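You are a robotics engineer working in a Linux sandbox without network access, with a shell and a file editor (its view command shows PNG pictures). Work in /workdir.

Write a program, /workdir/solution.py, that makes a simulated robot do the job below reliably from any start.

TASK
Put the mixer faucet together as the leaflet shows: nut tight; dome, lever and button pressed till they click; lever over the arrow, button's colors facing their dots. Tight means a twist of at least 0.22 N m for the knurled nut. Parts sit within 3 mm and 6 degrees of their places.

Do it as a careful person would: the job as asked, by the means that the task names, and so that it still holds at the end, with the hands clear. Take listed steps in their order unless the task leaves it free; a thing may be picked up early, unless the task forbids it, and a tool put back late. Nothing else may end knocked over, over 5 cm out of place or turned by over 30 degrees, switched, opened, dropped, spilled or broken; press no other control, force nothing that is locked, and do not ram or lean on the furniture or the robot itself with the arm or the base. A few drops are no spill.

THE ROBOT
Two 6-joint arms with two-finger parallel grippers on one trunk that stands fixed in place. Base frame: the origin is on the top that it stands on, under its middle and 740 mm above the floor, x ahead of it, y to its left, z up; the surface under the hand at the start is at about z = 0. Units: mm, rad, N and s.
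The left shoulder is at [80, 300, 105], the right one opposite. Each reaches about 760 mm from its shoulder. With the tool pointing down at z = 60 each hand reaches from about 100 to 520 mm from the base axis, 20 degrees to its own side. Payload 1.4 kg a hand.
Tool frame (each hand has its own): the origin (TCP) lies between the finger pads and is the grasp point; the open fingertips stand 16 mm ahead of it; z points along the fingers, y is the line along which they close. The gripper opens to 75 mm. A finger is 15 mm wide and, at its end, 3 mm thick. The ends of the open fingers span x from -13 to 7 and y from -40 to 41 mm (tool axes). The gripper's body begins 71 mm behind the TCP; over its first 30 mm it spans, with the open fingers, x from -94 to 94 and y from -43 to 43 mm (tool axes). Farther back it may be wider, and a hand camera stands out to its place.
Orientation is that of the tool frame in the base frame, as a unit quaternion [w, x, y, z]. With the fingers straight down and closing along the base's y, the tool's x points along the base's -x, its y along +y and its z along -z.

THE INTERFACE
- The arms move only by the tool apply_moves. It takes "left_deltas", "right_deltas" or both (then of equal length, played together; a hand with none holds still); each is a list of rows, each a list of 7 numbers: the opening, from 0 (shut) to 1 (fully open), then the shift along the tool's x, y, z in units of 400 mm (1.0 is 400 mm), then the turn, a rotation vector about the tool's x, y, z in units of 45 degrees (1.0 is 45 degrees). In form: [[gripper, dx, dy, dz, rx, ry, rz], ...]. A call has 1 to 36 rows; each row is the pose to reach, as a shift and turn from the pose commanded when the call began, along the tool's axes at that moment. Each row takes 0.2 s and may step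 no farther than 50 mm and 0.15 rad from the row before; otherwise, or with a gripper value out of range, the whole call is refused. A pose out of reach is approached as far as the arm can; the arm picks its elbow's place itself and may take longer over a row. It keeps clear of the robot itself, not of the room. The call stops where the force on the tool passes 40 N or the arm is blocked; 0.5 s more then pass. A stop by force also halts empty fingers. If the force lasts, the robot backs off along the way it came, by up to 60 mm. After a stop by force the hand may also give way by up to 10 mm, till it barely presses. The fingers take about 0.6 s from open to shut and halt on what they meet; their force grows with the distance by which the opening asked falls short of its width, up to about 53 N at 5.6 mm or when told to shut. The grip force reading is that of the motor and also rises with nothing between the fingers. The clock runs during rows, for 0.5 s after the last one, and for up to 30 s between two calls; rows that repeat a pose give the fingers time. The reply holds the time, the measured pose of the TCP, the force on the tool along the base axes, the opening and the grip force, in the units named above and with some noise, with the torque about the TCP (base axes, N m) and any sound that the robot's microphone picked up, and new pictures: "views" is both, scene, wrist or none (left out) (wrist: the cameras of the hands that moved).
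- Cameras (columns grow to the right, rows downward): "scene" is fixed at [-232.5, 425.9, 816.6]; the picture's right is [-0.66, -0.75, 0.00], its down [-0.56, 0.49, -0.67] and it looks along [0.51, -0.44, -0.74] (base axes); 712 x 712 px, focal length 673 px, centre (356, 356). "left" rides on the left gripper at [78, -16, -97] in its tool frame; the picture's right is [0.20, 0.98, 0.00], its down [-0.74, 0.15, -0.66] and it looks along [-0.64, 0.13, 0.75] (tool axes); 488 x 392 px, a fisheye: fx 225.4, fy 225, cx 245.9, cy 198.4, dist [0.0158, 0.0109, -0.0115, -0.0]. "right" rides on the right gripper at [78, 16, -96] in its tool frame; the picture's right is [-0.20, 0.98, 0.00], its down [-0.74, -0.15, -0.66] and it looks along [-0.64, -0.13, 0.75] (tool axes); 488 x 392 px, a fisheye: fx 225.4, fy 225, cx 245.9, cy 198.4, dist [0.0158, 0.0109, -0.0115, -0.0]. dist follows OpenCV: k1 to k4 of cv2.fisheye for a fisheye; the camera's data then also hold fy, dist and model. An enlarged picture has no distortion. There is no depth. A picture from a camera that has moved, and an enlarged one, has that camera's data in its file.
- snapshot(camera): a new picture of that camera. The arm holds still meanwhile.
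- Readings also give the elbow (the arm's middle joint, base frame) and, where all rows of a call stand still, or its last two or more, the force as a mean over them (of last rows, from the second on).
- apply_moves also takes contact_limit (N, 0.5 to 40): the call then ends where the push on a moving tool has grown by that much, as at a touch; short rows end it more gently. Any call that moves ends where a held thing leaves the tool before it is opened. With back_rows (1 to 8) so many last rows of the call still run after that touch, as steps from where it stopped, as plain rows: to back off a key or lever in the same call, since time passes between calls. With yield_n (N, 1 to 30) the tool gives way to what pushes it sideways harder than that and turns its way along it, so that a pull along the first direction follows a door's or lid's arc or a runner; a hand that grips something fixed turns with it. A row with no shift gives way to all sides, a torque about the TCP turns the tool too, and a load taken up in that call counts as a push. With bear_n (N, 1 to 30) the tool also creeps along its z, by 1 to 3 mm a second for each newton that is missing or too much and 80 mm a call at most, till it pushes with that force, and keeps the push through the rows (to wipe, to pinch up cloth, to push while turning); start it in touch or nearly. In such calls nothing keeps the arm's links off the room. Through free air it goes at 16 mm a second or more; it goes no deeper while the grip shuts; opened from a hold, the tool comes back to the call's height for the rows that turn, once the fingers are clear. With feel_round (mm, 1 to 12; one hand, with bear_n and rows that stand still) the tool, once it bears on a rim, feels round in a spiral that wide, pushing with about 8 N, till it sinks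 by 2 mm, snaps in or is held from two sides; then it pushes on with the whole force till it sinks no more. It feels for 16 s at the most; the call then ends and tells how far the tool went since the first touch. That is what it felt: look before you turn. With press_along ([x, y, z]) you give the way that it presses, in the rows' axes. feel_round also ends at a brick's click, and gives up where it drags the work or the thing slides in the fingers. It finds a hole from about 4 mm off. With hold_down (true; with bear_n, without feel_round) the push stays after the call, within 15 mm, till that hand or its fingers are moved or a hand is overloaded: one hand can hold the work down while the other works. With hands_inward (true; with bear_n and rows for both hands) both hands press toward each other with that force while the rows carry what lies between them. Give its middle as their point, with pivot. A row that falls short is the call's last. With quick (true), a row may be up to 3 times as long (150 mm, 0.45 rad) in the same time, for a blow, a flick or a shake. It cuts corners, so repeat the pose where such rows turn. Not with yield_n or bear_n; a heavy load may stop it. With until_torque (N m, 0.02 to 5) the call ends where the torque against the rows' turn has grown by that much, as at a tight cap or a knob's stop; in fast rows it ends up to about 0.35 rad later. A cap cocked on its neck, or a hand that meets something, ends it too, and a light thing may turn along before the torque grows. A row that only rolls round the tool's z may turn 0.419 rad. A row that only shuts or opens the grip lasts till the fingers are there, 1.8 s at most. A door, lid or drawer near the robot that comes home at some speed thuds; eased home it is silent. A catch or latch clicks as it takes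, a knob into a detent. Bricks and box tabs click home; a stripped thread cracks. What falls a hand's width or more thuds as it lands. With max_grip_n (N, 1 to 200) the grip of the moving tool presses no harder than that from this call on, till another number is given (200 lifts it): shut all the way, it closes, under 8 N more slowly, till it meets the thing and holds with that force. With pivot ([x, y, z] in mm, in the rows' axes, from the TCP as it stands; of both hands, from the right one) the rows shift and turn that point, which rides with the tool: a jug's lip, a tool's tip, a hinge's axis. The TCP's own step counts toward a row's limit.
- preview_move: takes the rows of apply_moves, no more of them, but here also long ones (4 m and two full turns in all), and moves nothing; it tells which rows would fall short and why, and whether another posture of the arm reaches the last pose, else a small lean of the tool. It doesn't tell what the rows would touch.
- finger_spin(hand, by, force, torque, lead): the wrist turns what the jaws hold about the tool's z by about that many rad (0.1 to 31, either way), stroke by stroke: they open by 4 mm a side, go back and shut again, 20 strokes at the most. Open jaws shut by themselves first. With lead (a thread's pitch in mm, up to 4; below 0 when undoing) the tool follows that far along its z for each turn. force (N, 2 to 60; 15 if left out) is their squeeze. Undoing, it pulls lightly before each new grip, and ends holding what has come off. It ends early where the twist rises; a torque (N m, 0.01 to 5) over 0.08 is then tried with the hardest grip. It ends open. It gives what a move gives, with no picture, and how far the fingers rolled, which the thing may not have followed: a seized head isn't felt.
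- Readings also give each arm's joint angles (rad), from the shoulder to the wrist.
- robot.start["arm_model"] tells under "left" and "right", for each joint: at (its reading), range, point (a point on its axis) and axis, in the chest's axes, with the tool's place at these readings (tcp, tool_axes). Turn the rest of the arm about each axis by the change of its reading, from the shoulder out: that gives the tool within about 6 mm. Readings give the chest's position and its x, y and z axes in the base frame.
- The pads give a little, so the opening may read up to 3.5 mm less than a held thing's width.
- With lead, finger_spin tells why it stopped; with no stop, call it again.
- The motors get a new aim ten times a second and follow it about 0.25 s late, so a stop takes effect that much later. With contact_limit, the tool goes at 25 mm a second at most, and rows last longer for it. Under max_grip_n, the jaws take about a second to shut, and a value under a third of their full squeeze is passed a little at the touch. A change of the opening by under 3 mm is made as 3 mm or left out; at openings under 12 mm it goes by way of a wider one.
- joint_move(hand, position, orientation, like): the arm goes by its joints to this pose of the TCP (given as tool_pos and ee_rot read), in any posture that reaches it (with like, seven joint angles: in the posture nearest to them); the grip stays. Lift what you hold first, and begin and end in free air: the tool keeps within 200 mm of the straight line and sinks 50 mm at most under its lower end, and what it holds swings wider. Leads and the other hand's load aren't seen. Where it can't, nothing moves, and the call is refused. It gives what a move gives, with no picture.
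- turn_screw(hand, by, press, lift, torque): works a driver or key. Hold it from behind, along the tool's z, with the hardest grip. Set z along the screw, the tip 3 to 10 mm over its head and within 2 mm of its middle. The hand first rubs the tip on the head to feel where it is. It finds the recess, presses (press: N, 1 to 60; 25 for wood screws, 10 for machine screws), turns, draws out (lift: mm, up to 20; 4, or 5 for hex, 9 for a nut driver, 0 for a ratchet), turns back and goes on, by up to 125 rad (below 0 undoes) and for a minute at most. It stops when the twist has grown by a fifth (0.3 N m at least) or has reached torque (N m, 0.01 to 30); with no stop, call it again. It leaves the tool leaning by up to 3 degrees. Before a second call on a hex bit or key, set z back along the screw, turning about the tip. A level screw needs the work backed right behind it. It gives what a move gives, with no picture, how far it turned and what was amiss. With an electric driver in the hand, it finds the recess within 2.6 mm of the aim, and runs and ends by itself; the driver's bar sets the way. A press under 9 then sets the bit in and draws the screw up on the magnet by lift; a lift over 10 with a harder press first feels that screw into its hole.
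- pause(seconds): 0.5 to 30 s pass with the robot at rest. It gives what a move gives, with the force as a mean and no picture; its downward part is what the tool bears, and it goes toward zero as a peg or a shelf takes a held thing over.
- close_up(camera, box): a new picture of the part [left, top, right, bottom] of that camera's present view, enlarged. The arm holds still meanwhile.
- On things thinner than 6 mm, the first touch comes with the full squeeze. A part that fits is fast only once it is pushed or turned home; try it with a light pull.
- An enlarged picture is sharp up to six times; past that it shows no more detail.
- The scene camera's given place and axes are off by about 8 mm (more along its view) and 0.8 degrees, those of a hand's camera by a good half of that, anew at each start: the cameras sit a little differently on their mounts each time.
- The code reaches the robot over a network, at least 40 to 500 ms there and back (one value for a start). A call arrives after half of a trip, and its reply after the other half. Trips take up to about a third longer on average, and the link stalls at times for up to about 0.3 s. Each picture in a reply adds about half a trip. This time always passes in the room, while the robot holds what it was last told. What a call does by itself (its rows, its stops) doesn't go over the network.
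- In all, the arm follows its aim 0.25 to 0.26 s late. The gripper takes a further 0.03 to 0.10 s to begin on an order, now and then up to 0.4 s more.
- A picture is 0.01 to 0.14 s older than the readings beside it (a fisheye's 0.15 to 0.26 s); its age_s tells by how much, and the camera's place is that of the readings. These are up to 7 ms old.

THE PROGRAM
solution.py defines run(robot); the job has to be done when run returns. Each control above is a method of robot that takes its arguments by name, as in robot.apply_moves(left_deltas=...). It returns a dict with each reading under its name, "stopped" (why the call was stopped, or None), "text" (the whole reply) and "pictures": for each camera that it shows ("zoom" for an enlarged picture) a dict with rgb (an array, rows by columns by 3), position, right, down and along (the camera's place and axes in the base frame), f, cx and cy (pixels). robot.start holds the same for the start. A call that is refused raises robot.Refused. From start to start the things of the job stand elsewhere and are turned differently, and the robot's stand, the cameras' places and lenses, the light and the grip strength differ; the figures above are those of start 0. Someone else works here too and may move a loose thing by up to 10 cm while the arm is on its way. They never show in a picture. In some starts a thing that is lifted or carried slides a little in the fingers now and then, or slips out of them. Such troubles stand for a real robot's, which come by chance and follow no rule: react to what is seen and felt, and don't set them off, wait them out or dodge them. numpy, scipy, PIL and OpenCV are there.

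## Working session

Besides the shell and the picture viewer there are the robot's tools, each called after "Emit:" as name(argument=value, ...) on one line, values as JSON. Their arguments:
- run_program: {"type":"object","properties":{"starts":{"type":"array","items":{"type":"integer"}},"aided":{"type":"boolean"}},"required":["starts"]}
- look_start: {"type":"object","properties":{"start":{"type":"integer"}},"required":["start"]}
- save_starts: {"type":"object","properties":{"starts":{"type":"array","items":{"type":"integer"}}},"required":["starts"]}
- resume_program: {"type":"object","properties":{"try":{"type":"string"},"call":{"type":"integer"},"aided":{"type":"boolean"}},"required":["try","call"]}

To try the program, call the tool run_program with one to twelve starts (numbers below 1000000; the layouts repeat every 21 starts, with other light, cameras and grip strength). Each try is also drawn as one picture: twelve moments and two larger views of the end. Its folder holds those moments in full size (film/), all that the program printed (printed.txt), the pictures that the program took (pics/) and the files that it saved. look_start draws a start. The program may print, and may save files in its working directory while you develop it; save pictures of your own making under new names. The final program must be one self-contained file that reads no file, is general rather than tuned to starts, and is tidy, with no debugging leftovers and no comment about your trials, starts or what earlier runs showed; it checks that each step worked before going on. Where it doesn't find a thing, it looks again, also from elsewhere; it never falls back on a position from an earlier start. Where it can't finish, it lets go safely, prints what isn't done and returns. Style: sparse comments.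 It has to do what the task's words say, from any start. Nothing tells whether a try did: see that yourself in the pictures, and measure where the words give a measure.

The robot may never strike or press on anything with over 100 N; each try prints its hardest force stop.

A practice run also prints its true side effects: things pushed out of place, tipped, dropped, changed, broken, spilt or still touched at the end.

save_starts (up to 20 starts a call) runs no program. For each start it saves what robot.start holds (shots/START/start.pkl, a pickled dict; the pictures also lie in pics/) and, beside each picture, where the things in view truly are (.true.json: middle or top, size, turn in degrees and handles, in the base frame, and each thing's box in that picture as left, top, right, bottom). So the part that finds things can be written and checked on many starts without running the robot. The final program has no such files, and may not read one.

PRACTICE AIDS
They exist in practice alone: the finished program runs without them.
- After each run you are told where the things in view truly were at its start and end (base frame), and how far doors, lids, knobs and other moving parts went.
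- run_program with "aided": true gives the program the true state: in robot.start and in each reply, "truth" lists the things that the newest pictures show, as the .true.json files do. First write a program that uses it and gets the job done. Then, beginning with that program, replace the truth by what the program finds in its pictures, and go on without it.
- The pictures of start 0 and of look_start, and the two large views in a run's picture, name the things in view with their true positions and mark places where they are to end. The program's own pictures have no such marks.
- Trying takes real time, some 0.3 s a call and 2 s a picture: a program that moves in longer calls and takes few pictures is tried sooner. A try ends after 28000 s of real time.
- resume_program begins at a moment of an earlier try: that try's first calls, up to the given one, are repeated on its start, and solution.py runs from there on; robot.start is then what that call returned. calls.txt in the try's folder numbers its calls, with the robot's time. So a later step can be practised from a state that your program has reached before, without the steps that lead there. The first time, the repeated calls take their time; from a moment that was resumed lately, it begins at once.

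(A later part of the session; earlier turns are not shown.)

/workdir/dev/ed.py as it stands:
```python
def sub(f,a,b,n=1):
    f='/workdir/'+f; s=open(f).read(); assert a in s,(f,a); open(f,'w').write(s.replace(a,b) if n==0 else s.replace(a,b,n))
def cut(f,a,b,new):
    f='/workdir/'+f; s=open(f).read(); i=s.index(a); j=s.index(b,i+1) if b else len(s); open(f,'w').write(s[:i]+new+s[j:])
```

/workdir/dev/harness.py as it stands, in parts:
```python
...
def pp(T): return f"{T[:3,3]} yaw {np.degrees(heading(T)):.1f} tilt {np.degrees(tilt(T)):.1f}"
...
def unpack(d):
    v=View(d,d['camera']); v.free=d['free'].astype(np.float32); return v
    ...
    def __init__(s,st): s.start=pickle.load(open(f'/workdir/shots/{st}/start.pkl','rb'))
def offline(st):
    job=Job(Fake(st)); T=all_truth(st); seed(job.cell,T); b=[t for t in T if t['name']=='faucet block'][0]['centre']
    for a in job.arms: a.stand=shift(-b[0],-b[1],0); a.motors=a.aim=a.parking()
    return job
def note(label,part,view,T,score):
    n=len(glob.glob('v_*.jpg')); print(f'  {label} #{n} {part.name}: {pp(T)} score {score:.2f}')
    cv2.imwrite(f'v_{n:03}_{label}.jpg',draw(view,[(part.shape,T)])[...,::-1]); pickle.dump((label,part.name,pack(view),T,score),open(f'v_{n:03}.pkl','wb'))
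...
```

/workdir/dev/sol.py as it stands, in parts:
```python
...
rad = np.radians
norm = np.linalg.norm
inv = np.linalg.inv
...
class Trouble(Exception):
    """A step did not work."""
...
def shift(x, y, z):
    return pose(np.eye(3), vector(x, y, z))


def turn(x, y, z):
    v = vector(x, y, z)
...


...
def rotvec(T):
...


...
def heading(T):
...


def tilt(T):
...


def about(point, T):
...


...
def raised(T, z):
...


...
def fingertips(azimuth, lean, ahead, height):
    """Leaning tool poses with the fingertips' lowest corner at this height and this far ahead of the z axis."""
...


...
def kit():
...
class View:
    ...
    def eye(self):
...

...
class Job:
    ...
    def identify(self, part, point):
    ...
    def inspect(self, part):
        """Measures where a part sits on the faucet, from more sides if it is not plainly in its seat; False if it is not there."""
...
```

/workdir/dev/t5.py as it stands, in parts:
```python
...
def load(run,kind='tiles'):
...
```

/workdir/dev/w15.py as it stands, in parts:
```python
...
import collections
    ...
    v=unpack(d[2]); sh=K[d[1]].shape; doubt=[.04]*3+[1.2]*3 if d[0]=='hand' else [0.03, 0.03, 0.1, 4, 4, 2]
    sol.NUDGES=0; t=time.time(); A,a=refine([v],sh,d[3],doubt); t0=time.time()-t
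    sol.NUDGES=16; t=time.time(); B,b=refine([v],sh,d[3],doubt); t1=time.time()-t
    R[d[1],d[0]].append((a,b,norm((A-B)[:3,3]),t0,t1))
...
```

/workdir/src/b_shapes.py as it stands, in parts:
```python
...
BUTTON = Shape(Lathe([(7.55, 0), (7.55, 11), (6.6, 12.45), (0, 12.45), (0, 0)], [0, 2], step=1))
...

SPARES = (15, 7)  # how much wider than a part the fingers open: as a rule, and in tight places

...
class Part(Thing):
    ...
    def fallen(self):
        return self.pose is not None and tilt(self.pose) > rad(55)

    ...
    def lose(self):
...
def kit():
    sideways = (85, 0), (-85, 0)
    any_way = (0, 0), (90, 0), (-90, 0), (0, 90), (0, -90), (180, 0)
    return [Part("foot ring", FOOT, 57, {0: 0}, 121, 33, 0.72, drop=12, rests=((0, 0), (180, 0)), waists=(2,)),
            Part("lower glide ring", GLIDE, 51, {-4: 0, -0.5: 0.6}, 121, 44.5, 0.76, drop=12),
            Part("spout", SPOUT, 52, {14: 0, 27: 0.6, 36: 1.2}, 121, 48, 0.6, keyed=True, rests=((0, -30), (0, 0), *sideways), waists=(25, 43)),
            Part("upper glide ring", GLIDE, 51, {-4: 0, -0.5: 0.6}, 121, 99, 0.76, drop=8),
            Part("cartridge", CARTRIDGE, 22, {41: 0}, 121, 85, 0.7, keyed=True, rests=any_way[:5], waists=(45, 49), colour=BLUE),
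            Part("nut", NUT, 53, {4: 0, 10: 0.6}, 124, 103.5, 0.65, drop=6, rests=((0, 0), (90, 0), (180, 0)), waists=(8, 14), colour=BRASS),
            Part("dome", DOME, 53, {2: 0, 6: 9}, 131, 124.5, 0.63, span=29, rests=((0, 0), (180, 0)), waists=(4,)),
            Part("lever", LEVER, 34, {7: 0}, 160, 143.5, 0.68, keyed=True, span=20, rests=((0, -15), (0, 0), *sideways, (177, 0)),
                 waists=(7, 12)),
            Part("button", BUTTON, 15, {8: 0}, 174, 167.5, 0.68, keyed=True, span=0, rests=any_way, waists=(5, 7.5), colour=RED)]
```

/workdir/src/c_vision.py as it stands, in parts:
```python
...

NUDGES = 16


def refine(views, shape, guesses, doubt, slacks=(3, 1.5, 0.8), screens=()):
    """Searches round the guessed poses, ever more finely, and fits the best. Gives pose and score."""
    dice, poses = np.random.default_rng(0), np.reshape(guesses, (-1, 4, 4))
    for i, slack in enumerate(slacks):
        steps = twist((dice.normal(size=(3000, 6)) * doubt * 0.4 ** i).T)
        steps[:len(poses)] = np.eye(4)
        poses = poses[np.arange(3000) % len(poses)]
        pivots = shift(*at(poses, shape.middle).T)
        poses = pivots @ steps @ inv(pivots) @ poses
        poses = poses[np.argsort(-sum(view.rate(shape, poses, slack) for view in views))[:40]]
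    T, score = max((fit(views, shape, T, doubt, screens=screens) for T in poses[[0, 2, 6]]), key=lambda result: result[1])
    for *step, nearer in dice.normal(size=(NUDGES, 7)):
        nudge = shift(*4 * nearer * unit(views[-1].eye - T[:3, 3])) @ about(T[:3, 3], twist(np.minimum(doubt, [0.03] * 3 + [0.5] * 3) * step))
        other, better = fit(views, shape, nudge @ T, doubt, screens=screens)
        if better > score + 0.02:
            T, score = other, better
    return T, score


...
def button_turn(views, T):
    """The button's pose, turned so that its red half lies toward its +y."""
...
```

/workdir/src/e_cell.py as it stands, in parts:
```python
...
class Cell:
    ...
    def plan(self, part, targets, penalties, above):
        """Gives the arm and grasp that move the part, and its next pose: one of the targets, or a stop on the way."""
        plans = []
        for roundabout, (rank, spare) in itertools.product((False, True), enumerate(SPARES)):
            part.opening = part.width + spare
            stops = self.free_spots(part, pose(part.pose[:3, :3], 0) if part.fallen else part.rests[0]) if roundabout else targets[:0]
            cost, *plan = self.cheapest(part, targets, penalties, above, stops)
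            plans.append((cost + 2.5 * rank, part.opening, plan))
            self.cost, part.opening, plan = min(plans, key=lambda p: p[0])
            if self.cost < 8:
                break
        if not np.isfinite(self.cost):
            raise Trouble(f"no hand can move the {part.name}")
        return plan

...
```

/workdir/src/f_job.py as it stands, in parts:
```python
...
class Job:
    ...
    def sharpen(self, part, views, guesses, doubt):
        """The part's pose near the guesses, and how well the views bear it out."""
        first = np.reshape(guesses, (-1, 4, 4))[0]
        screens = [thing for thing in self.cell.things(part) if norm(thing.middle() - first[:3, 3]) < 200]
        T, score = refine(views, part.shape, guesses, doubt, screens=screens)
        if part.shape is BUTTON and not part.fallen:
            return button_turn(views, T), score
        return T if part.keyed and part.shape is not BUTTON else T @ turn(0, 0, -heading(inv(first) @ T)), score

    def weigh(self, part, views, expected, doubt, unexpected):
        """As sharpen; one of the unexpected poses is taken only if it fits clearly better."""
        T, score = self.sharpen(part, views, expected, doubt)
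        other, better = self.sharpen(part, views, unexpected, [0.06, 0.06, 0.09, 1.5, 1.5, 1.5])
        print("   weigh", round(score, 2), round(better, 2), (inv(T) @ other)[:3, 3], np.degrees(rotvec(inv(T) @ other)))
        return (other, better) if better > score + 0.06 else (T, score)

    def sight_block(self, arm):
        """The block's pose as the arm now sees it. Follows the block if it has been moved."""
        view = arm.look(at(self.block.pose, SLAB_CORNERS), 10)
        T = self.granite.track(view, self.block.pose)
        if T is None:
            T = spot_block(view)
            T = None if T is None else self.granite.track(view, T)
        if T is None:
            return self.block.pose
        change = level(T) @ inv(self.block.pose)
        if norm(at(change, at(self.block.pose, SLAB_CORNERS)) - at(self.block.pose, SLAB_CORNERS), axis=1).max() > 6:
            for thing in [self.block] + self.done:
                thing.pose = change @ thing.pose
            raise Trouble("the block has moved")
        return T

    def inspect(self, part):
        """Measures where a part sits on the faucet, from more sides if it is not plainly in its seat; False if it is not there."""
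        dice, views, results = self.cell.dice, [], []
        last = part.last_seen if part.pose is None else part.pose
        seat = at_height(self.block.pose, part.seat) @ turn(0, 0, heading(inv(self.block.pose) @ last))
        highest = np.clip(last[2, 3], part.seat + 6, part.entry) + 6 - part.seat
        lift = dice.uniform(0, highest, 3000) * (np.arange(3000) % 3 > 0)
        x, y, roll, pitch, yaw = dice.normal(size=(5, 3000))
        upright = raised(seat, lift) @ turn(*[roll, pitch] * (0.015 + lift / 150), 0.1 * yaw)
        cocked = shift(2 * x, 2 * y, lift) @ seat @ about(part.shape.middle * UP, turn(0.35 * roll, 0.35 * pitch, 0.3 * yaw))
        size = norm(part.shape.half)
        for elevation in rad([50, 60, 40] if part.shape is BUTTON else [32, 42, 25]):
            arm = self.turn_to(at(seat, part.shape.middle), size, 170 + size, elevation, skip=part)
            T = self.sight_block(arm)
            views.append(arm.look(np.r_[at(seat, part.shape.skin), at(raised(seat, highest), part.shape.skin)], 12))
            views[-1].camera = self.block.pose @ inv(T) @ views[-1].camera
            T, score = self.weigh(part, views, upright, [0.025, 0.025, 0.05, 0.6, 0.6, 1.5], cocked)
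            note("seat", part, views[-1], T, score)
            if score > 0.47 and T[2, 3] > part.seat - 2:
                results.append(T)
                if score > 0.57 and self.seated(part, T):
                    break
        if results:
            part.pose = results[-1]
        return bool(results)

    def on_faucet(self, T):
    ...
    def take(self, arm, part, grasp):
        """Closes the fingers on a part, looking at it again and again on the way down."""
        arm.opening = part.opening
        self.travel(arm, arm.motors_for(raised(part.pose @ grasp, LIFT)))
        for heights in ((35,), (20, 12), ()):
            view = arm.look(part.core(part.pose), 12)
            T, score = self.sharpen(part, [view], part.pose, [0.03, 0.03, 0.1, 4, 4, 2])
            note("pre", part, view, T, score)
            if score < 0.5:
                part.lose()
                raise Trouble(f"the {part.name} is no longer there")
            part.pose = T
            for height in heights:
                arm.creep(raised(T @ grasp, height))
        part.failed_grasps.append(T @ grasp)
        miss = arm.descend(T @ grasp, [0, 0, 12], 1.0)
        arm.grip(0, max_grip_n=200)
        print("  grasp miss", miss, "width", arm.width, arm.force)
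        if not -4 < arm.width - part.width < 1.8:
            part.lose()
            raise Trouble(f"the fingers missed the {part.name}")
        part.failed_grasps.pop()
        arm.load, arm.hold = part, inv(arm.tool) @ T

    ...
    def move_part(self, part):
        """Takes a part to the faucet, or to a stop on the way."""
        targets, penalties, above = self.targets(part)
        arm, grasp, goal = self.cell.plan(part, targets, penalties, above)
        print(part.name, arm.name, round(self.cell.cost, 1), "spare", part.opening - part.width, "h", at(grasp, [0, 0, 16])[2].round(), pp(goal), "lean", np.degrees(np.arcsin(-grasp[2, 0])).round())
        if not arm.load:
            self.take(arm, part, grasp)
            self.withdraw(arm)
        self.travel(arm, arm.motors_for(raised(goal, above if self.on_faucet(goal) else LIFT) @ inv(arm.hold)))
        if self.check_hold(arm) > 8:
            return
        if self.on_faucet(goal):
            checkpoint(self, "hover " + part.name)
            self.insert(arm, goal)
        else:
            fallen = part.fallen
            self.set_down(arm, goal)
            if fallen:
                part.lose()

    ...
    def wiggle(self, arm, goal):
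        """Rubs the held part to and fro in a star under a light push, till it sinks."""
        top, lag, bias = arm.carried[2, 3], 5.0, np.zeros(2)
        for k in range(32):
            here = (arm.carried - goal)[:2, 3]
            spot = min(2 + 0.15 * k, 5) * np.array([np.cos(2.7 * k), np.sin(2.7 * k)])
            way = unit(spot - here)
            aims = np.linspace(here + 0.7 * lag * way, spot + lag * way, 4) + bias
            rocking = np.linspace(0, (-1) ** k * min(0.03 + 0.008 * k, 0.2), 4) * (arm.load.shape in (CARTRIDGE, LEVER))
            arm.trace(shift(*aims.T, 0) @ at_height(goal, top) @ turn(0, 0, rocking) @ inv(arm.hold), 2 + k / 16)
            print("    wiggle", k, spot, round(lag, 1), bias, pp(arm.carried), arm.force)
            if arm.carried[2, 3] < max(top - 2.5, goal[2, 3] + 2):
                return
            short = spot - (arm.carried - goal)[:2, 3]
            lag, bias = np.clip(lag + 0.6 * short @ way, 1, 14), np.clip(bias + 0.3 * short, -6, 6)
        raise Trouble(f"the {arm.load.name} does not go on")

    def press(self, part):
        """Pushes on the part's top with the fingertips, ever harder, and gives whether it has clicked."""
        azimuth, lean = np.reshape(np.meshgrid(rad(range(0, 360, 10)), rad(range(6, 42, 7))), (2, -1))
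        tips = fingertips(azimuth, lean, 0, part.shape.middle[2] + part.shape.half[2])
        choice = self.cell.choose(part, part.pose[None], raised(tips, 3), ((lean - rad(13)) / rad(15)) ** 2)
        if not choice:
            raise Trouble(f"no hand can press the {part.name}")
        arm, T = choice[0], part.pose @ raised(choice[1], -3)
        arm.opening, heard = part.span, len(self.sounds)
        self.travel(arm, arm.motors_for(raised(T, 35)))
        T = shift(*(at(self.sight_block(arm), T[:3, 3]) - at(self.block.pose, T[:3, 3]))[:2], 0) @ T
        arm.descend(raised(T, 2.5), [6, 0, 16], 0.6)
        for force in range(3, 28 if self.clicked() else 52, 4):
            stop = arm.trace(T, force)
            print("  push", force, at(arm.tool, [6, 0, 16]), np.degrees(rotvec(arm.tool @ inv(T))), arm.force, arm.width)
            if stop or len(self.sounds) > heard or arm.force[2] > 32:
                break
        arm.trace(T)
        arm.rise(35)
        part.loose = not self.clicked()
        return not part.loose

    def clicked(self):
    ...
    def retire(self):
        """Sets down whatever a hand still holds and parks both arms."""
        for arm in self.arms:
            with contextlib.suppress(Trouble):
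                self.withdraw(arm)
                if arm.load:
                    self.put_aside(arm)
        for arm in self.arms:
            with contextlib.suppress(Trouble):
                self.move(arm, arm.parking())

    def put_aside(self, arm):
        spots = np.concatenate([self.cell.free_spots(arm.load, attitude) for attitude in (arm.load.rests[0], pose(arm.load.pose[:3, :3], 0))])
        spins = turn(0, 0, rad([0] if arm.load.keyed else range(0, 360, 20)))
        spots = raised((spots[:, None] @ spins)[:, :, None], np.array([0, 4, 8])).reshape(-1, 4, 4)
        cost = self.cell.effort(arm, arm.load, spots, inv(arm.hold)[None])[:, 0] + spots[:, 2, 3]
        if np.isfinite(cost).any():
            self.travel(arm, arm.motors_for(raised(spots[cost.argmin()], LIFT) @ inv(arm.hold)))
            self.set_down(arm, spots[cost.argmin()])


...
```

```bash
cd /workdir/dev; python3 - <<'EOF'
from ed import *
sub('src/c_vision.py','NUDGES = 16\n\n\n','')
sub('src/c_vision.py','size=(NUDGES, 7)','size=(16, 7)')
f='src/f_job.py'
cut(f,'    def weigh(','    def sight_block','''    def weigh(self, part, views, expected, doubt, *unexpected):
        """As sharpen; a pose from one of the unexpected sets is taken only if it fits clearly better."""
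        T, score = self.sharpen(part, views, expected, doubt)
        rivals = [self.sharpen(part, views, poses, [0.06, 0.06, 0.09, 1.5, 1.5, 1.5]) for poses in unexpected]
        other, better = max(rivals, key=lambda result: result[1], default=(T, score))
        if rivals: print("   weigh", round(score, 2), [round(s, 2) for _, s in rivals], (inv(T) @ other)[:3, 3], np.degrees(rotvec(inv(T) @ other)))
        return (other, better) if better > score + 0.06 else (T, score)

''')
sub(f,'''        if part.shape is BUTTON and not part.fallen:
            return button_turn(views, T), score
        return T if part.keyed and part.shape is not BUTTON else T @ turn(0, 0, -heading(inv(first) @ T)), score
''','''        if part.shape is BUTTON and tilt(T) < FALLEN:
            return button_turn(views, T), score
        return T if part.keyed and part.shape is not BUTTON else T @ turn(0, 0, -heading(inv(first) @ T)), score
''')
sub('src/b_shapes.py','tilt(self.pose) > rad(55)','tilt(self.pose) > FALLEN')
sub('src/b_shapes.py','SPARES = ','FALLEN = rad(55)\nSPARES = ')
sub(f,'''        lift = dice.uniform(0, highest, 3000) * (np.arange(3000) % 3 > 0)
''','''        lift = dice.uniform(0, highest, 3000)
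''')
sub(f,'''        upright = raised(seat, lift) @ turn(*[roll, pitch] * (0.015 + lift / 150), 0.1 * yaw)
''','''        home = raised(seat, lift / highest * (1 + (part.drop + 2) * part.loose)) @ turn(0, 0, 0.1 * yaw)
        high = raised(seat, lift) @ turn(*[roll, pitch] * (0.015 + lift / 150), 0.1 * yaw)
''')
sub(f,'views, upright, [0.025, 0.025, 0.05, 0.6, 0.6, 1.5], cocked)','views, home, [0.025, 0.025, 0.05, 0.6, 0.6, 1.5], high, cocked)')
sub(f,'''            T, score = self.sharpen(part, [view], part.pose, [0.03, 0.03, 0.1, 4, 4, 2])
            note("pre", part, view, T, score)
            if score < 0.5:
                part.lose()
                raise Trouble(f"the {part.name} is no longer there")
            part.pose = T
''','''            flipped = [part.pose @ about(BUTTON.middle, turn(np.pi, 0, 0))] * (part.shape is BUTTON and not self.on_faucet(part.pose))
            T, score = self.weigh(part, [view], part.pose, [0.03, 0.03, 0.1, 4, 4, 2], *flipped)
            note("pre", part, view, T, score)
            if score < 0.5:
                part.lose()
                raise Trouble(f"the {part.name} is no longer there")
            reversed_, part.pose = tilt(inv(part.pose) @ T) > np.pi / 2, T
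            if reversed_:
                raise Trouble(f"the {part.name} lies the other way round")
''')
sub(f,'''        arm, grasp, goal = self.cell.plan(part, targets, penalties, above)
''','''        plan = self.cell.plan(part, targets, penalties, above)
        if not plan:
            for arm in self.arms:
                self.put_aside(arm)
            part.lose()
            raise Trouble(f"no hand can move the {part.name}")
        arm, grasp, goal = plan
''')
sub('src/e_cell.py','''        if not np.isfinite(self.cost):
            raise Trouble(f"no hand can move the {part.name}")
''','')
sub('src/e_cell.py','one of the targets, or a stop on the way."""','one of the targets, or a stop on the way; or nothing."""')
sub(f,'''                if arm.load:
                    self.put_aside(arm)
''','''                self.put_aside(arm)
''')
sub(f,'''    def put_aside(self, arm):
''','''    def put_aside(self, arm):
        if not arm.load:
            return
''')
sub('src/b_shapes.py','''    any_way = (0, 0), (90, 0), (-90, 0), (0, 90), (0, -90), (180, 0)
''','''    any_side = (0, 0), (90, 0), (-90, 0), (0, 90), (0, -90)
''')
sub('src/b_shapes.py','any_way[:5]','any_side')
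sub('src/b_shapes.py','any_way','any_side')
# press
sub(f,'tips = fingertips(azimuth, lean, 0, part','tips = fingertips(azimuth, lean, 2.5, part')
sub(f,'range(3, 28 if self.clicked() else 52, 4)','range(3, 52 if not self.clicked() else 16 if part.shape is BUTTON else 28, 4)')
# wiggle
sub(f,'min(0.03 + 0.008 * k, 0.2)','min(0.02 + 0.005 * k, 0.14)')
EOF
python3 build.py; cat w6.py; cat k2.py; cat k3.py; grep -n "wiggle" ../runs/03[369]*/log.txt | awk -F: '{print $1}' | uniq -c
```

```text
from harness import *
import io,contextlib
name=sys.argv[1]
for f in sorted(glob.glob('/workdir/runs/03[2-6]*/v_0[0-2]*.pkl')):
    d=pickle.load(open(f,'rb'))
    if d[0]!='find' or d[1]!=name or d[4]<.6: continue
    st=int(f.split('start')[1].split('/')[0]); job=offline(st); part=[p for p in job.parts if p.name==name][0]
    for p in job.parts[job.parts.index(part):]: p.pose=None
    v=unpack(d[2]); job.look_at=lambda *a:v; res=[]
    sol.note=lambda l,p,v,T,s:res.append((pp(T),round(float(s),2)))
    o=io.StringIO()
    with contextlib.redirect_stdout(o): ok=job.identify(part,d[3][:3,3])
    print(f[14:],round(d[4],2),d[3][:3,3],'->',ok,res,o.getvalue()[:20].strip())
"""plans for fallen parts at random places"""
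from harness import *
job=offline(int(sys.argv[1])); job.block=job.cell.block; cell=job.cell; dice=np.random.default_rng(int(sys.argv[1]))
for a in job.arms: a.allows=lambda T:True
for name in sys.argv[2:]:
  p=[p for p in job.parts if name in p.name][0]; home=p.pose
  for rest in p.rests:
    if tilt(rest)<rad(55): continue
    for k in range(3):
        for _ in range(200):
            x,y=at(home,p.shape.middle)[:2]+dice.normal(size=2)*40
            T=p.resting(0,0,dice.uniform(0,6.28),cell.floor(vector(x,y,0)),rest); T=shift(*([x,y]-at(T,p.shape.middle)[:2]),0)@T
            if cell.distances(job.arms[0],at(T,p.shape.skin)[None],np.zeros(1),p)[0,1:].min()>0 and np.ptp(cell.floor(at(T,p.shape.skin)))==0: break
        p.pose=T; t=time.time()
        try:
            tg=job.targets(p); a,g,goal=cell.plan(p,*tg)
            print(p.name,pp(T),len(tg[0]),'->',a.name,round(cell.cost,1),pp(goal),'leans',np.degrees([np.arcsin(-(X@g)[2,0]) for X in (T,goal)]).round(),round(time.time()-t,1),'s',resource.getrusage(0).ru_maxrss>>10)
        except Trouble as e: print(p.name,pp(T),e,round(time.time()-t,1))
  p.pose=home
from harness import *
import cProfile,pstats,signal
job=offline(19); job.block=job.cell.block; cell=job.cell
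for a in job.arms: a.allows=lambda T:True
p=[p for p in job.parts if sys.argv[1] in p.name][0]
p.pose=p.resting(-60,-200,0,cell.floor(vector(-60,-200,0)),p.rests[int(sys.argv[2])])
old=cell.cheapest
def ch(*a):
    t=time.time(); r=old(*a); print('cheapest',len(a[1]),len(a[4]),r[0],round(time.time()-t,1),N,flush=True); return r
cell.cheapest=ch; N=[0,0,0]; rk=cell.risk
def risk(arm,part,poses,*a):
    r=rk(arm,part,poses,*a); N[0]+=1; N[1]+=len(r); N[2]+=int(np.isinf(r).sum()); return r
cell.risk=risk
def h(*a): raise KeyboardInterrupt
signal.signal(signal.SIGALRM,h); signal.alarm(100)
pr=cProfile.Profile(); pr.enable()
try:
    a,g,goal=cell.plan(p,*job.targets(p)); print(a.name,cell.cost,pp(goal))
except KeyboardInterrupt: print('timeout',N)
pr.disable(); pstats.Stats(pr).sort_stats('cumtime').print_stats(12)
     22 ../runs/033_start1/log.txt
     24 ../runs/033_start14/log.txt
      3 ../runs/033_start3/log.txt
     25 ../runs/033_start5/log.txt
     12 ../runs/036_start10/log.txt
      8 ../runs/036_start19/log.txt
      7 ../runs/036_start2/log.txt
      6 ../runs/036_start6/log.txt
     29 ../runs/036_start7/log.txt
     43 ../runs/039_start26/log.txt
      6 ../runs/039_start29/log.txt
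     27 ../runs/039_start31/log.txt
      9 ../runs/039_start35/log.txt
     13 ../runs/039_start40/log.txt
```

```bash
cd /workdir/dev; cat > w16.py <<'EOF'
from harness import *
import io,contextlib
K=[p.name for p in kit()]
for run in sys.argv[1:]:
  cks=sorted(glob.glob(f'/workdir/runs/{run}/ck_*.pkl'),key=lambda f:float(f.split('ck_')[1][:-4]))
  for f in sorted(glob.glob(f'/workdir/runs/{run}/v_*.pkl')):
    d=pickle.load(open(f,'rb'))
    if d[0]!='seat': continue
    i=K.index(d[1])
    if i==2: spout=d[3]
    job=offline(0); job.block=job.cell.block; job.cell.trays=[]
    for k,p in enumerate(job.parts): p.pose=None if k>i else shift(0,0,p.seat)@turn(0,0,heading(spout) if k==2 else 0)
    part=job.parts[i]; part.pose=shift(0,0,part.seat+part.drop)@turn(0,0,heading(d[3])); v=unpack(d[2]); res=[]
    arm=job.arms[0]; job.turn_to=lambda *a,**k:arm; arm.look=lambda *a:v; job.sight_block=lambda a:np.eye(4)
    def nt(l,p,v,T,s): res.append((pp(T),round(float(s),2))); raise StopIteration
    sol.note=nt; o=io.StringIO()
    try:
        with contextlib.redirect_stdout(o): job.inspect(part)
    except StopIteration: pass
    print(f[14:-4],d[1][:9],round(d[4],2),pp(d[3]),'->',*res[0],o.getvalue()[8:26].strip())
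EOF
time python3 w16.py 039_start26 039_start31 039_start40 | cut -c1-200
```

```text
039_start26/v_014 foot ring 0.6 [ 0.1  -0.09 33.56] yaw -10.5 tilt 0.3 -> [-0.13 -0.43 33.8 ] yaw -10.3 tilt 0.4 0.61 0.61 [0.61, 0.61]
039_start26/v_020 lower gli 0.68 [ 0.03 -0.29 44.55] yaw 29.9 tilt 0.7 -> [-1.76  3.23 47.3 ] yaw 30.1 tilt 0.7 0.69 0.69 [0.71, 0.72]
039_start26/v_026 spout 0.69 [ 0.45 -0.79 48.84] yaw -29.6 tilt 2.7 -> [ 1.07 -1.26 48.4 ] yaw -29.5 tilt 2.7 0.7 0.44 [0.7, 0.69]
039_start26/v_030 spout 0.7 [ 0.67  0.85 48.81] yaw -0.5 tilt 2.3 -> [ 0.91  0.83 48.69] yaw -0.5 tilt 2.3 0.72 0.39 [0.72, 0.56]
039_start26/v_036 upper gli 0.35 [ -0.32  -0.43 112.26] yaw -118.5 tilt 20.9 -> [ -0.41  -0.75 100.15] yaw -118.3 tilt 1.3 0.76 0.76 [0.42, 0.42]
039_start26/v_037 upper gli 0.37 [  0.14  -0.7  112.57] yaw -118.6 tilt 18.2 -> [ -0.45  -0.37 100.75] yaw -118.4 tilt 1.6 0.74 0.74 [0.46, 0.47]
039_start26/v_038 upper gli 0.71 [ -0.2   -0.77 100.23] yaw -118.7 tilt 1.5 -> [ -0.43  -0.39 100.46] yaw -118.5 tilt 1.5 0.68 0.68 [0.68, 0.68]
039_start26/v_044 cartridge 0.82 [-0.11  0.51 84.66] yaw -0.9 tilt 0.4 -> [-0.19  0.16 84.76] yaw -1.7 tilt 0.3 0.82 0.82 [0.83, 0.82]
039_start26/v_050 nut 0.63 [ -0.     0.13 109.02] yaw -19.4 tilt 1.0 -> [  0.07   0.32 109.  ] yaw -19.2 tilt 1.3 0.64 0.64 [0.64, 0.64]
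039_start26/v_051 nut 0.69 [ -0.1    0.01 104.42] yaw -19.1 tilt 0.6 -> [ -0.27   0.   104.53] yaw -18.9 tilt 0.6 0.7 0.7 [0.69, 0.69]
039_start26/v_061 dome 0.84 [ -0.23   0.27 126.02] yaw -57.8 tilt 0.3 -> [ -0.21   0.17 125.98] yaw -57.6 tilt 0.2 0.83 0.83 [0.84, 0.86]
039_start26/v_062 dome 0.86 [ -0.19  -0.08 124.67] yaw -57.6 tilt 0.6 -> [ -0.13   0.05 124.6 ] yaw -57.4 tilt 0.5 0.85 0.85 [0.85, 0.85]
039_start26/v_074 lever 0.63 [  0.34   0.2  145.35] yaw -0.0 tilt 2.9 -> [  0.35  -0.08 145.41] yaw -0.4 tilt 3.2 0.8 0.8 [0.81, 0.81]
039_start26/v_075 lever 0.59 [  0.34   1.15 143.65] yaw -1.2 tilt 1.3 -> [  0.12   0.58 143.37] yaw -0.8 tilt 0.2 0.89 0.89 [0.9, 0.89]
039_start26/v_081 button 0.77 [ -0.24  -0.43 168.55] yaw -2.8 tilt 1.0 -> [ -0.16  -0.58 168.28] yaw -3.2 tilt 0.9 0.79 0.79 [0.8, 0.57]
039_start26/v_082 button 0.7 [  0.04  -0.24 167.53] yaw -2.2 tilt 3.4 -> [ -1.5    0.27 168.73] yaw -3.6 tilt 0.8 0.79 0.79 [0.78, 0.61]
039_start26/v_083 spout 0.78 [ 0.33 -0.21 48.67] yaw -2.2 tilt 2.3 -> [ 0.61 -0.34 48.53] yaw -2.4 tilt 2.5 0.73 0.45 [0.73, 0.61]
039_start26/v_084 lever 0.64 [  0.16   1.1  143.83] yaw -0.9 tilt 1.7 -> [  0.21   0.73 143.26] yaw -1.0 tilt 0.3 0.87 0.87 [0.87, 0.86]
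039_start31/v_017 foot ring 0.63 [ 0.3  -0.11 33.74] yaw 47.6 tilt 0.5 -> [ 0.3  -0.11 33.78] yaw 47.8 tilt 0.5 0.62 0.62 [0.63, 0.63]
039_start31/v_023 lower gli 0.7 [-0.34 -0.18 44.65] yaw 44.9 tilt 0.2 -> [-0.02 -0.28 44.51] yaw 45.1 tilt 0.1 0.7 0.7 [0.7, 0.69] [
039_start31/v_029 spout 0.72 [ 0.25  1.16 48.4 ] yaw 75.5 tilt 1.9 -> [ 0.46  0.97 48.45] yaw 75.5 tilt 1.9 0.72 0.72 [0.73, 0.71]
039_start31/v_033 spout 0.74 [ 0.75 -0.43 48.48] yaw -1.0 tilt 2.2 -> [ 1.14 -0.04 48.18] yaw -1.2 tilt 2.2 0.75 0.54 [0.74, 0.75]
039_start31/v_039 upper gli 0.51 [  0.3   -0.04 109.97] yaw 91.6 tilt 13.1 -> [-0.62 -0.18 99.97] yaw 91.9 tilt 1.4 0.72 0.72 [0.43, 0.45]
039_start31/v_040 upper gli 0.42 [  0.48  -0.6  110.21] yaw 91.5 tilt 12.5 -> [-0.79 -0.24 99.84] yaw 91.8 tilt 2.1 0.63 0.63 [0.44, 0.52]
039_start31/v_041 upper gli 0.67 [ -0.7    0.   100.14] yaw 91.6 tilt 1.5 -> [ -0.64  -0.04 100.03] yaw 91.8 tilt 1.6 0.7 0.7 [0.73, 0.74]
039_start31/v_047 cartridge 0.75 [-0.17 -0.85 85.28] yaw -0.9 tilt 0.9 -> [-0.09 -0.29 84.77] yaw -0.4 tilt 0.3 0.81 0.81 [0.81, 0.81]
039_start31/v_053 nut 0.64 [  0.04   0.23 108.7 ] yaw -2.7 tilt 0.6 -> [ -0.31  -0.17 108.98] yaw -2.4 tilt 0.6 0.64 0.64 [0.63, 0.63]
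039_start31/v_054 nut 0.67 [ -0.2   -0.14 104.37] yaw -0.7 tilt 0.8 -> [ -0.12  -0.01 104.3 ] yaw -0.4 tilt 0.8 0.66 0.66 [0.65, 0.61]
039_start31/v_060 dome 0.85 [  0.12  -0.09 125.8 ] yaw -23.1 tilt 0.1 -> [  0.12  -0.13 125.8 ] yaw -22.8 tilt 0.2 0.87 0.87 [0.86, 0.88]
039_start31/v_061 dome 0.87 [  0.08  -0.   124.5 ] yaw -24.1 tilt 0.5 -> [  0.1    0.05 124.51] yaw -23.9 tilt 0.4 0.87 0.87 [0.89, 0.88]
039_start31/v_071 lever 0.64 [  0.82  -0.27 145.26] yaw -0.7 tilt 2.9 -> [  0.93  -0.23 145.24] yaw -0.7 tilt 3.1 0.79 0.79 [0.82, 0.81]
039_start31/v_072 lever 0.64 [  0.79   0.23 143.  ] yaw -0.4 tilt 0.7 -> [  0.36  -0.1  143.31] yaw -0.6 tilt 0.3 0.77 0.77 [0.8, 0.8] [
039_start31/v_078 button 0.72 [ -0.25  -0.05 169.99] yaw -1.5 tilt 5.0 -> [  0.07  -0.18 168.86] yaw -0.2 tilt 0.3 0.77 0.77 [0.78, 0.61]
039_start31/v_079 button 0.79 [ -0.11  -0.36 169.21] yaw -0.4 tilt 0.3 -> [  0.05  -0.3  168.99] yaw -0.9 tilt 0.3 0.78 0.78 [0.8, 0.6] [
039_start31/v_080 spout 0.78 [ 0.03  0.49 49.18] yaw -0.4 tilt 2.2 -> [ 0.45  0.01 49.03] yaw 1.0 tilt 2.6 0.7 0.61 [0.66, 0.7]
039_start31/v_081 lever 0.67 [  0.3   -0.47 143.53] yaw 0.6 tilt 0.5 -> [  0.17  -0.78 143.42] yaw -0.8 tilt 0.1 0.79 0.79 [0.8, 0.79]
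039_start40/v_014 foot ring 0.66 [-0.18  0.1  33.95] yaw 47.2 tilt 0.5 -> [-0.48  0.1  34.05] yaw 47.5 tilt 0.7 0.67 0.67 [0.66, 0.67]
039_start40/v_020 lower gli 0.68 [ 0.04 -0.49 44.7 ] yaw -30.3 tilt 0.8 -> [-0.16 -0.29 44.82] yaw -30.1 tilt 1.0 0.67 0.67 [0.68, 0.67]
039_start40/v_031 spout 0.68 [ 0.54 -0.22 48.85] yaw -0.6 tilt 2.1 -> [ 1.25  0.15 48.43] yaw -0.8 tilt 2.1 0.68 0.61 [0.68, 0.5]
039_start40/v_037 upper gli 0.52 [  0.12  -4.24 108.16] yaw -21.9 tilt 12.7 -> [  0.16  -0.09 100.42] yaw -21.7 tilt 1.6 0.67 0.67 [0.46, 0.44]
039_start40/v_038 upper gli 0.4 [  0.36  -0.07 109.84] yaw -57.2 tilt 13.7 -> [ -0.29   2.9  103.24] yaw -57.0 tilt 1.7 0.62 0.62 [0.47, 0.52]
039_start40/v_039 upper gli 0.62 [  0.21  -0.34 100.35] yaw -57.4 tilt 1.6 -> [  0.31  -0.01 100.48] yaw -57.2 tilt 1.6 0.62 0.62 [0.63, 0.62]
039_start40/v_045 cartridge 0.82 [ 0.61  0.97 84.73] yaw 0.6 tilt 0.8 -> [-0.33  0.48 85.04] yaw 0.4 tilt 0.3 0.85 0.85 [0.85, 0.85]
039_start40/v_051 nut 0.69 [ -0.06   0.22 108.96] yaw 17.0 tilt 0.4 -> [ -0.12   0.16 108.99] yaw 17.2 tilt 0.5 0.67 0.67 [0.68, 0.67]
039_start40/v_052 nut 0.65 [ -0.09   0.08 104.49] yaw 21.9 tilt 1.1 -> [ -0.16  -0.04 104.56] yaw 22.2 tilt 1.0 0.65 0.65 [0.65, 0.66]
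039_start40/v_058 dome 0.88 [ -0.14   0.31 126.19] yaw 104.9 tilt 0.3 -> [ -0.13   0.32 126.21] yaw 105.2 tilt 0.3 0.88 0.88 [0.9, 0.91]
039_start40/v_059 dome 0.86 [  0.41   0.23 124.47] yaw 100.9 tilt 0.1 -> [  0.07   0.1  124.67] yaw 101.2 tilt 0.2 0.84 0.84 [0.86, 0.88]
039_start40/v_069 lever 0.68 [ -0.58   0.52 145.82] yaw -0.1 tilt 3.0 -> [  0.16   0.65 145.49] yaw -0.2 tilt 3.1 0.84 0.84 [0.85, 0.84]
039_start40/v_070 lever 0.65 [  0.07   0.8  143.4 ] yaw 0.2 tilt 0.5 -> [  0.54   0.72 143.28] yaw -0.2 tilt 0.2 0.8 0.8 [0.82, 0.81]
039_start40/v_076 button 0.73 [ -0.17   0.37 169.33] yaw 2.3 tilt 2.7 -> [ -1.18  -0.21 170.02] yaw 3.9 tilt 1.1 0.79 0.79 [0.79, 0.64]
039_start40/v_082 button 0.78 [  0.03   0.54 168.42] yaw 1.2 tilt 0.7 -> [ -1.88   0.52 169.98] yaw 2.6 tilt 1.2 0.83 0.83 [0.83, 0.54]
039_start40/v_083 button 0.73 [ -0.63   0.33 169.45] yaw 0.5 tilt 2.5 -> [ -0.64   0.53 169.09] yaw 1.1 tilt 0.8 0.79 0.79 [0.83, 0.54]
039_start40/v_084 spout 0.75 [ 0.63 -0.64 48.78] yaw -1.6 tilt 2.3 -> [ 0.19 -0.66 49.15] yaw -1.4 tilt 2.2 0.7 0.62 [0.7, 0.68]
039_start40/v_085 lever 0.68 [ -0.02   0.92 143.43] yaw 0.3 tilt 0.6 -> [  0.19   0.64 143.41] yaw -0.2 tilt 0.3 0.74 0.74 [0.76, 0.76]
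real	1m23.854s
user	1m22.222s
sys	0m1.340s
```

```bash
cd /workdir/dev; cat > w17.py <<'EOF'
"""identify on all stored find views, for the part sought"""
from harness import *
import io,contextlib
for f in sorted(glob.glob('/workdir/runs/03[69]*/v_*.pkl')):
    d=pickle.load(open(f,'rb'))
    if d[0]!='find': continue
    name=d[1]
    st=int(f.split('start')[1].split('/')[0]); job=offline(st); part=[p for p in job.parts if p.name==name][0]; truth=part.pose
    for p in job.parts[job.parts.index(part):]: p.pose=None
    v=unpack(d[2]); job.look_at=lambda *a:v; res=[]
    sol.note=lambda l,p,v,T,s:res.append((T,round(float(s),2)))
    o=io.StringIO()
    with contextlib.redirect_stdout(o): ok=job.identify(part,d[3][:3,3])
    print(f[14:-4],name[:10],round(float(d[4]),2),'->',ok,[(s,int(norm((T-d[3])[:3,3])),int(np.degrees(tilt(T)))) for T,s in res],'clear',part.clear,flush=True)
EOF
time python3 w17.py > /tmp/w17.txt; sort -k2,2 -s /tmp/w17.txt | cut -c1-120
```

```text
036_start10/v_010 button 0.83 -> True [(0.83, 0, 0)] clear 0.68
036_start19/v_012 button 0.82 -> True [(0.84, 1, 0)] clear 0.68
036_start2/v_008 button 0.84 -> True [(0.83, 2, 1)] clear 0.68
036_start6/v_014 button 0.87 -> True [(0.86, 0, 0)] clear 0.68
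036_start7/v_008 button 0.89 -> True [(0.89, 0, 1)] clear 0.68
036_start10/v_006 cartridge 0.89 -> True [(0.89, 0, 0)] clear 0.7
036_start19/v_004 cartridge 0.85 -> True [(0.86, 0, 0)] clear 0.7
036_start2/v_004 cartridge 0.88 -> True [(0.84, 0, 0)] clear 0.7
036_start6/v_010 cartridge 0.91 -> True [(0.92, 0, 0)] clear 0.7
036_start7/v_004 cartridge 0.85 -> True [(0.86, 0, 0)] clear 0.7
036_start10/v_008 dome 0.77 -> True [(0.81, 0, 0)] clear 0.63
036_start19/v_006 dome 0.62 -> True [(0.64, 0, 0)] clear 0.63
036_start19/v_007 dome 0.32 -> False [(0.37, 2, 0), (0.39, 93, 178)] clear 0.63
036_start19/v_008 dome 0.28 -> False [(0.25, 8, 6), (0.39, 94, 125)] clear 0.63
036_start19/v_009 dome 0.26 -> False [(0.25, 49, 6), (0.39, 84, 125)] clear 0.63
036_start19/v_010 dome 0.7 -> True [(0.71, 0, 0)] clear 0.63
036_start19/v_056 dome 0.57 -> True [(0.81, 11, 179)] clear 0.63
036_start19/v_060 dome 0.47 -> True [(0.82, 15, 179)] clear 0.63
036_start19/v_061 dome 0.59 -> True [(0.8, 33, 154)] clear 0.63
036_start19/v_065 dome 0.51 -> True [(0.79, 12, 179)] clear 0.63
036_start19/v_066 dome 0.27 -> True [(0.82, 48, 154)] clear 0.63
036_start19/v_067 dome 0.26 -> True [(0.82, 21, 154)] clear 0.63
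036_start19/v_071 dome 0.54 -> True [(0.8, 8, 179)] clear 0.63
036_start19/v_072 dome 0.25 -> False [(0.25, 1, 3)] clear 0.63
036_start2/v_006 dome 0.68 -> True [(0.7, 0, 0)] clear 0.63
036_start6/v_012 dome 0.68 -> True [(0.7, 0, 0)] clear 0.63
036_start7/v_006 dome 0.73 -> True [(0.75, 0, 1)] clear 0.63
036_start7/v_049 dome 0.73 -> True [(0.74, 0, 1)] clear 0.63
036_start10/v_000 foot ring 0.84 -> True [(0.83, 0, 0)] clear 0.72
036_start19/v_000 foot ring 0.89 -> True [(0.89, 0, 0)] clear 0.72
036_start19/v_015 foot ring 0.85 -> True [(0.84, 0, 0)] clear 0.72
036_start2/v_000 foot ring 0.87 -> True [(0.87, 0, 0)] clear 0.72
036_start6/v_000 foot ring 0.89 -> True [(0.89, 0, 0)] clear 0.72
036_start7/v_000 foot ring 0.81 -> True [(0.81, 0, 0)] clear 0.72
036_start10/v_009 lever 0.82 -> True [(0.86, 2, 6)] clear 0.68
036_start19/v_011 lever 0.79 -> True [(0.78, 1, 0)] clear 0.68
036_start2/v_007 lever 0.76 -> True [(0.82, 0, 8)] clear 0.68
036_start6/v_013 lever 0.8 -> True [(0.85, 28, 2)] clear 0.68
036_start6/v_087 lever 0.78 -> True [(0.82, 0, 11)] clear 0.68
036_start7/v_007 lever 0.79 -> True [(0.83, 3, 10)] clear 0.68
036_start10/v_001 lower glid 0.5 -> False [(0.5, 3, 3)] clear 0.76
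036_start10/v_002 lower glid 0.85 -> True [(0.87, 2, 0)] clear 0.76
036_start19/v_001 lower glid 0.91 -> True [(0.92, 0, 0)] clear 0.76
036_start2/v_001 lower glid 0.89 -> True [(0.89, 0, 0)] clear 0.76
036_start6/v_001 lower glid 0.46 -> False [(0.45, 2, 0)] clear 0.76
036_start6/v_002 lower glid 0.89 -> True [(0.9, 1, 0)] clear 0.76
036_start7/v_001 lower glid 0.89 -> True [(0.89, 1, 0)] clear 0.76
036_start10/v_007 nut 0.74 -> True [(0.74, 0, 0)] clear 0.65
036_start19/v_005 nut 0.75 -> True [(0.75, 0, 1)] clear 0.65
036_start2/v_005 nut 0.76 -> True [(0.78, 0, 1)] clear 0.65
036_start6/v_011 nut 0.71 -> True [(0.74, 0, 1)] clear 0.65
036_start7/v_005 nut 0.78 -> True [(0.78, 0, 1)] clear 0.65
036_start10/v_003 spout 0.76 -> True [(0.76, 0, 32)] clear 0.6
036_start19/v_002 spout 0.66 -> True [(0.67, 4, 1)] clear 0.6
036_start2/v_002 spout 0.76 -> True [(0.75, 0, 30)] clear 0.6
036_start2/v_085 spout 0.36 -> False [(0.37, 5, 35), (0.42, 227, 95)] clear 0.6
036_start2/v_086 spout 0.39 -> False [(0.37, 183, 35), (0.42, 86, 95)] clear 0.6
036_start2/v_087 spout 0.38 -> False [(0.33, 200, 27), (0.54, 113, 88)] clear 0.6
036_start2/v_088 spout 0.49 -> False [(0.48, 8, 36), (0.44, 53, 104)] clear 0.6
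036_start2/v_089 spout 0.4 -> False [(0.48, 212, 36), (0.44, 171, 104)] clear 0.6
036_start6/v_003 spout 0.59 -> False [(0.57, 4, 82), (0.41, 33, 82)] clear 0.6
036_start6/v_004 spout 0.34 -> False [(0.57, 57, 82), (0.41, 28, 82)] clear 0.6
036_start6/v_005 spout 0.56 -> True [(0.63, 8, 78)] clear 0.6
036_start6/v_006 spout 0.34 -> True [(0.63, 32, 78)] clear 0.6
036_start6/v_007 spout 0.63 -> True [(0.62, 0, 81)] clear 0.6
036_start6/v_032 spout 0.65 -> True [(0.62, 1, 88)] clear 0.6
036_start6/v_037 spout 0.58 -> True [(0.72, 4, 35)] clear 0.6
036_start6/v_038 spout 0.47 -> True [(0.72, 125, 35)] clear 0.6
036_start6/v_039 spout 0.69 -> True [(0.64, 6, 36)] clear 0.6
036_start7/v_002 spout 0.76 -> True [(0.75, 0, 30)] clear 0.6
036_start10/v_004 upper glid 0.55 -> False [(0.53, 3, 3)] clear 0.76
036_start10/v_005 upper glid 0.89 -> False [(0.6, 89, 2)] clear 0.76
036_start19/v_003 upper glid 0.85 -> False [] clear 0.76
036_start2/v_003 upper glid 0.89 -> False [] clear 0.76
036_start6/v_008 upper glid 0.47 -> False [(0.49, 9, 4)] clear 0.76
036_start6/v_009 upper glid 0.88 -> False [(0.62, 92, 3)] clear 0.76
036_start7/v_003 upper glid 0.89 -> True [(0.88, 0, 0)] clear 0.76Traceback (most recent call last):
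  File "/workdir/dev/w17.py", line 8, in <module>
    st=int(f.split('start')[1].split('/')[0]); job=offline(st); part=[p for p in job.parts if p.name==name][0]; truth=part.pose
                                                   ~~~~~~~^^^^
  File "/workdir/dev/harness.py", line 80, in offline
    job=Job(Fake(st)); T=all_truth(st); seed(job.cell,T); b=[t for t in T if t['name']=='faucet block'][0]['centre']
            ~~~~^^^^
  File "/workdir/dev/harness.py", line 78, in __init__
    def __init__(s,st): s.start=pickle.load(open(f'/workdir/shots/{st}/start.pkl','rb'))
                                            ~~~~^^^^^^^^^^^^^^^^^^^^^^^^^^^^^^^^^^^^^^^
FileNotFoundError: [Errno 2] No such file or directory: '/workdir/shots/26/start.pkl'

real	2m37.275s
user	2m36.211s
sys	0m0.948s
```

```bash
cd /workdir/dev; python3 - <<'EOF'
from ed import *
sub('src/c_vision.py','if better > score + 0.02:','if better > score + 0.02 + 0.015 * norm((other - T)[:3, 3]):')
sub('dev/harness.py',"def offline(st):\n","def offline(st):\n    st%=21\n")
EOF
python3 build.py; python3 w16.py 039_start26 039_start40 | grep "glid\|gli\|button" | cut -c1-200; sed -i 's/sol.NUDGES=0; t=time.time(); A,a=refine(\[v\],sh,d\[3\],doubt)/t=time.time(); A,a=d[3],d[4]/; s/sol.NUDGES=16; //; s/if d\[1\]!=.lever. and int(f\[-7:-4\])%3: continue/if d[1] not in ("lever","button") or d[0]!="hand": continue/' w15.py; python3 w15.py
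```

```text
039_start26/v_020 lower gli 0.68 [ 0.03 -0.29 44.55] yaw 29.9 tilt 0.7 -> [-0.03 -0.13 44.68] yaw 30.1 tilt 0.6 0.67 0.67 [0.68, 0.68]
039_start26/v_036 upper gli 0.35 [ -0.32  -0.43 112.26] yaw -118.5 tilt 20.9 -> [ -0.41  -0.75 100.15] yaw -118.3 tilt 1.3 0.76 0.76 [0.42, 0.42]
039_start26/v_037 upper gli 0.37 [  0.14  -0.7  112.57] yaw -118.6 tilt 18.2 -> [ -0.45  -0.37 100.75] yaw -118.4 tilt 1.6 0.74 0.74 [0.46, 0.47]
039_start26/v_038 upper gli 0.71 [ -0.2   -0.77 100.23] yaw -118.7 tilt 1.5 -> [ -0.43  -0.39 100.46] yaw -118.5 tilt 1.5 0.68 0.68 [0.68, 0.68]
039_start26/v_081 button 0.77 [ -0.24  -0.43 168.55] yaw -2.8 tilt 1.0 -> [ -0.16  -0.58 168.28] yaw -3.2 tilt 0.9 0.79 0.79 [0.8, 0.55]
039_start26/v_082 button 0.7 [  0.04  -0.24 167.53] yaw -2.2 tilt 3.4 -> [ -0.59  -0.33 167.62] yaw -3.4 tilt 0.6 0.76 0.76 [0.75, 0.55]
039_start40/v_020 lower gli 0.68 [ 0.04 -0.49 44.7 ] yaw -30.3 tilt 0.8 -> [-0.16 -0.29 44.82] yaw -30.1 tilt 1.0 0.67 0.67 [0.68, 0.67]
039_start40/v_037 upper gli 0.52 [  0.12  -4.24 108.16] yaw -21.9 tilt 12.7 -> [  0.16  -0.09 100.42] yaw -21.7 tilt 1.6 0.67 0.67 [0.4, 0.42]
039_start40/v_038 upper gli 0.4 [  0.36  -0.07 109.84] yaw -57.2 tilt 13.7 -> [  0.24  -0.23 100.38] yaw -57.0 tilt 1.5 0.61 0.61 [0.42, 0.49]
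039_start40/v_039 upper gli 0.62 [  0.21  -0.34 100.35] yaw -57.4 tilt 1.6 -> [  0.31  -0.01 100.48] yaw -57.2 tilt 1.6 0.62 0.62 [0.63, 0.62]
039_start40/v_076 button 0.73 [ -0.17   0.37 169.33] yaw 2.3 tilt 2.7 -> [ -0.01   0.53 168.85] yaw 4.0 tilt 0.6 0.76 0.76 [0.79, 0.49]
039_start40/v_082 button 0.78 [  0.03   0.54 168.42] yaw 1.2 tilt 0.7 -> [ -0.41   0.56 168.76] yaw 1.7 tilt 0.4 0.79 0.79 [0.83, 0.54]
039_start40/v_083 button 0.73 [ -0.63   0.33 169.45] yaw 0.5 tilt 2.5 -> [ -0.64   0.53 169.09] yaw 1.1 tilt 0.8 0.79 0.79 [0.8, 0.54]
033_start1/v_056.pkl lever hand 0.83 0.91 [1.86 0.68 1.7 ]
033_start1/v_060.pkl lever hand 0.68 0.73 [-0.76  0.28  0.36]
033_start1/v_061.pkl lever hand 0.63 0.78 [-4.23 -0.21  1.92]
033_start14/v_064.pkl lever hand 0.7 0.76 [-1.37 -1.83  1.66]
033_start14/v_068.pkl lever hand 0.59 0.82 [-3.76  0.21  1.55]
033_start14/v_069.pkl lever hand 0.62 0.8 [-4.05  0.22  1.38]
033_start3/v_069.pkl lever hand 0.65 0.88 [-1.16  1.19  0.4 ]
033_start3/v_070.pkl lever hand 0.7 0.88 [-2.28  1.23  0.76]
033_start3/v_080.pkl button hand 0.93 0.95 [-0.13  0.    0.07]
033_start5/v_068.pkl lever hand 0.58 0.9 [-1.44 -0.47  0.56]
033_start5/v_069.pkl lever hand 0.69 0.91 [-3.87 -0.31  1.4 ]
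039_start26/v_066.pkl lever hand 0.64 0.86 [-3.34 -0.22  1.16]
039_start26/v_067.pkl lever hand 0.65 0.88 [-3.73 -0.17  1.14]
039_start26/v_068.pkl lever hand 0.63 0.91 [-4.69 -1.99  0.72]
039_start26/v_072.pkl lever hand 0.58 0.9 [-1.2  -0.44  0.45]
039_start26/v_073.pkl lever hand 0.68 0.89 [-0.02 -0.11  0.12]
039_start26/v_079.pkl button hand 0.92 0.95 [ 0.25 -0.36 -0.19]
039_start29/v_077.pkl lever hand 0.62 0.79 [-2.13  0.35  0.23]
039_start29/v_078.pkl lever hand 0.63 0.82 [-1.11  0.13  0.06]
039_start29/v_084.pkl button hand 0.89 0.91 [ 0.12 -0.03 -1.17]
039_start31/v_065.pkl lever hand 0.79 0.86 [1.27 1.24 1.45]
039_start31/v_069.pkl lever hand 0.57 0.8 [-2.62  0.08  1.17]
039_start31/v_070.pkl lever hand 0.64 0.66 [ 1.02 -0.46 -0.26]
039_start35/v_069.pkl lever hand 0.62 0.86 [ 0.19  0.4  -0.06]
039_start35/v_070.pkl lever hand 0.63 0.84 [-0.58  0.6   0.68]
039_start40/v_063.pkl lever hand 0.81 0.92 [-0.67  2.61  1.92]
039_start40/v_067.pkl lever hand 0.65 0.87 [ 1.41  0.26 -0.48]
039_start40/v_068.pkl lever hand 0.59 0.84 [ 0.91  0.15 -0.22]
('button', 'hand') 26 [0.94 0.94 0.22 0.   0.72] min [0.89 0.89] max shift 1.2
('lever', 'hand') 25 [0.66 0.84 2.42 0.   0.69] min [0.57 0.66] max shift 5.1
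```

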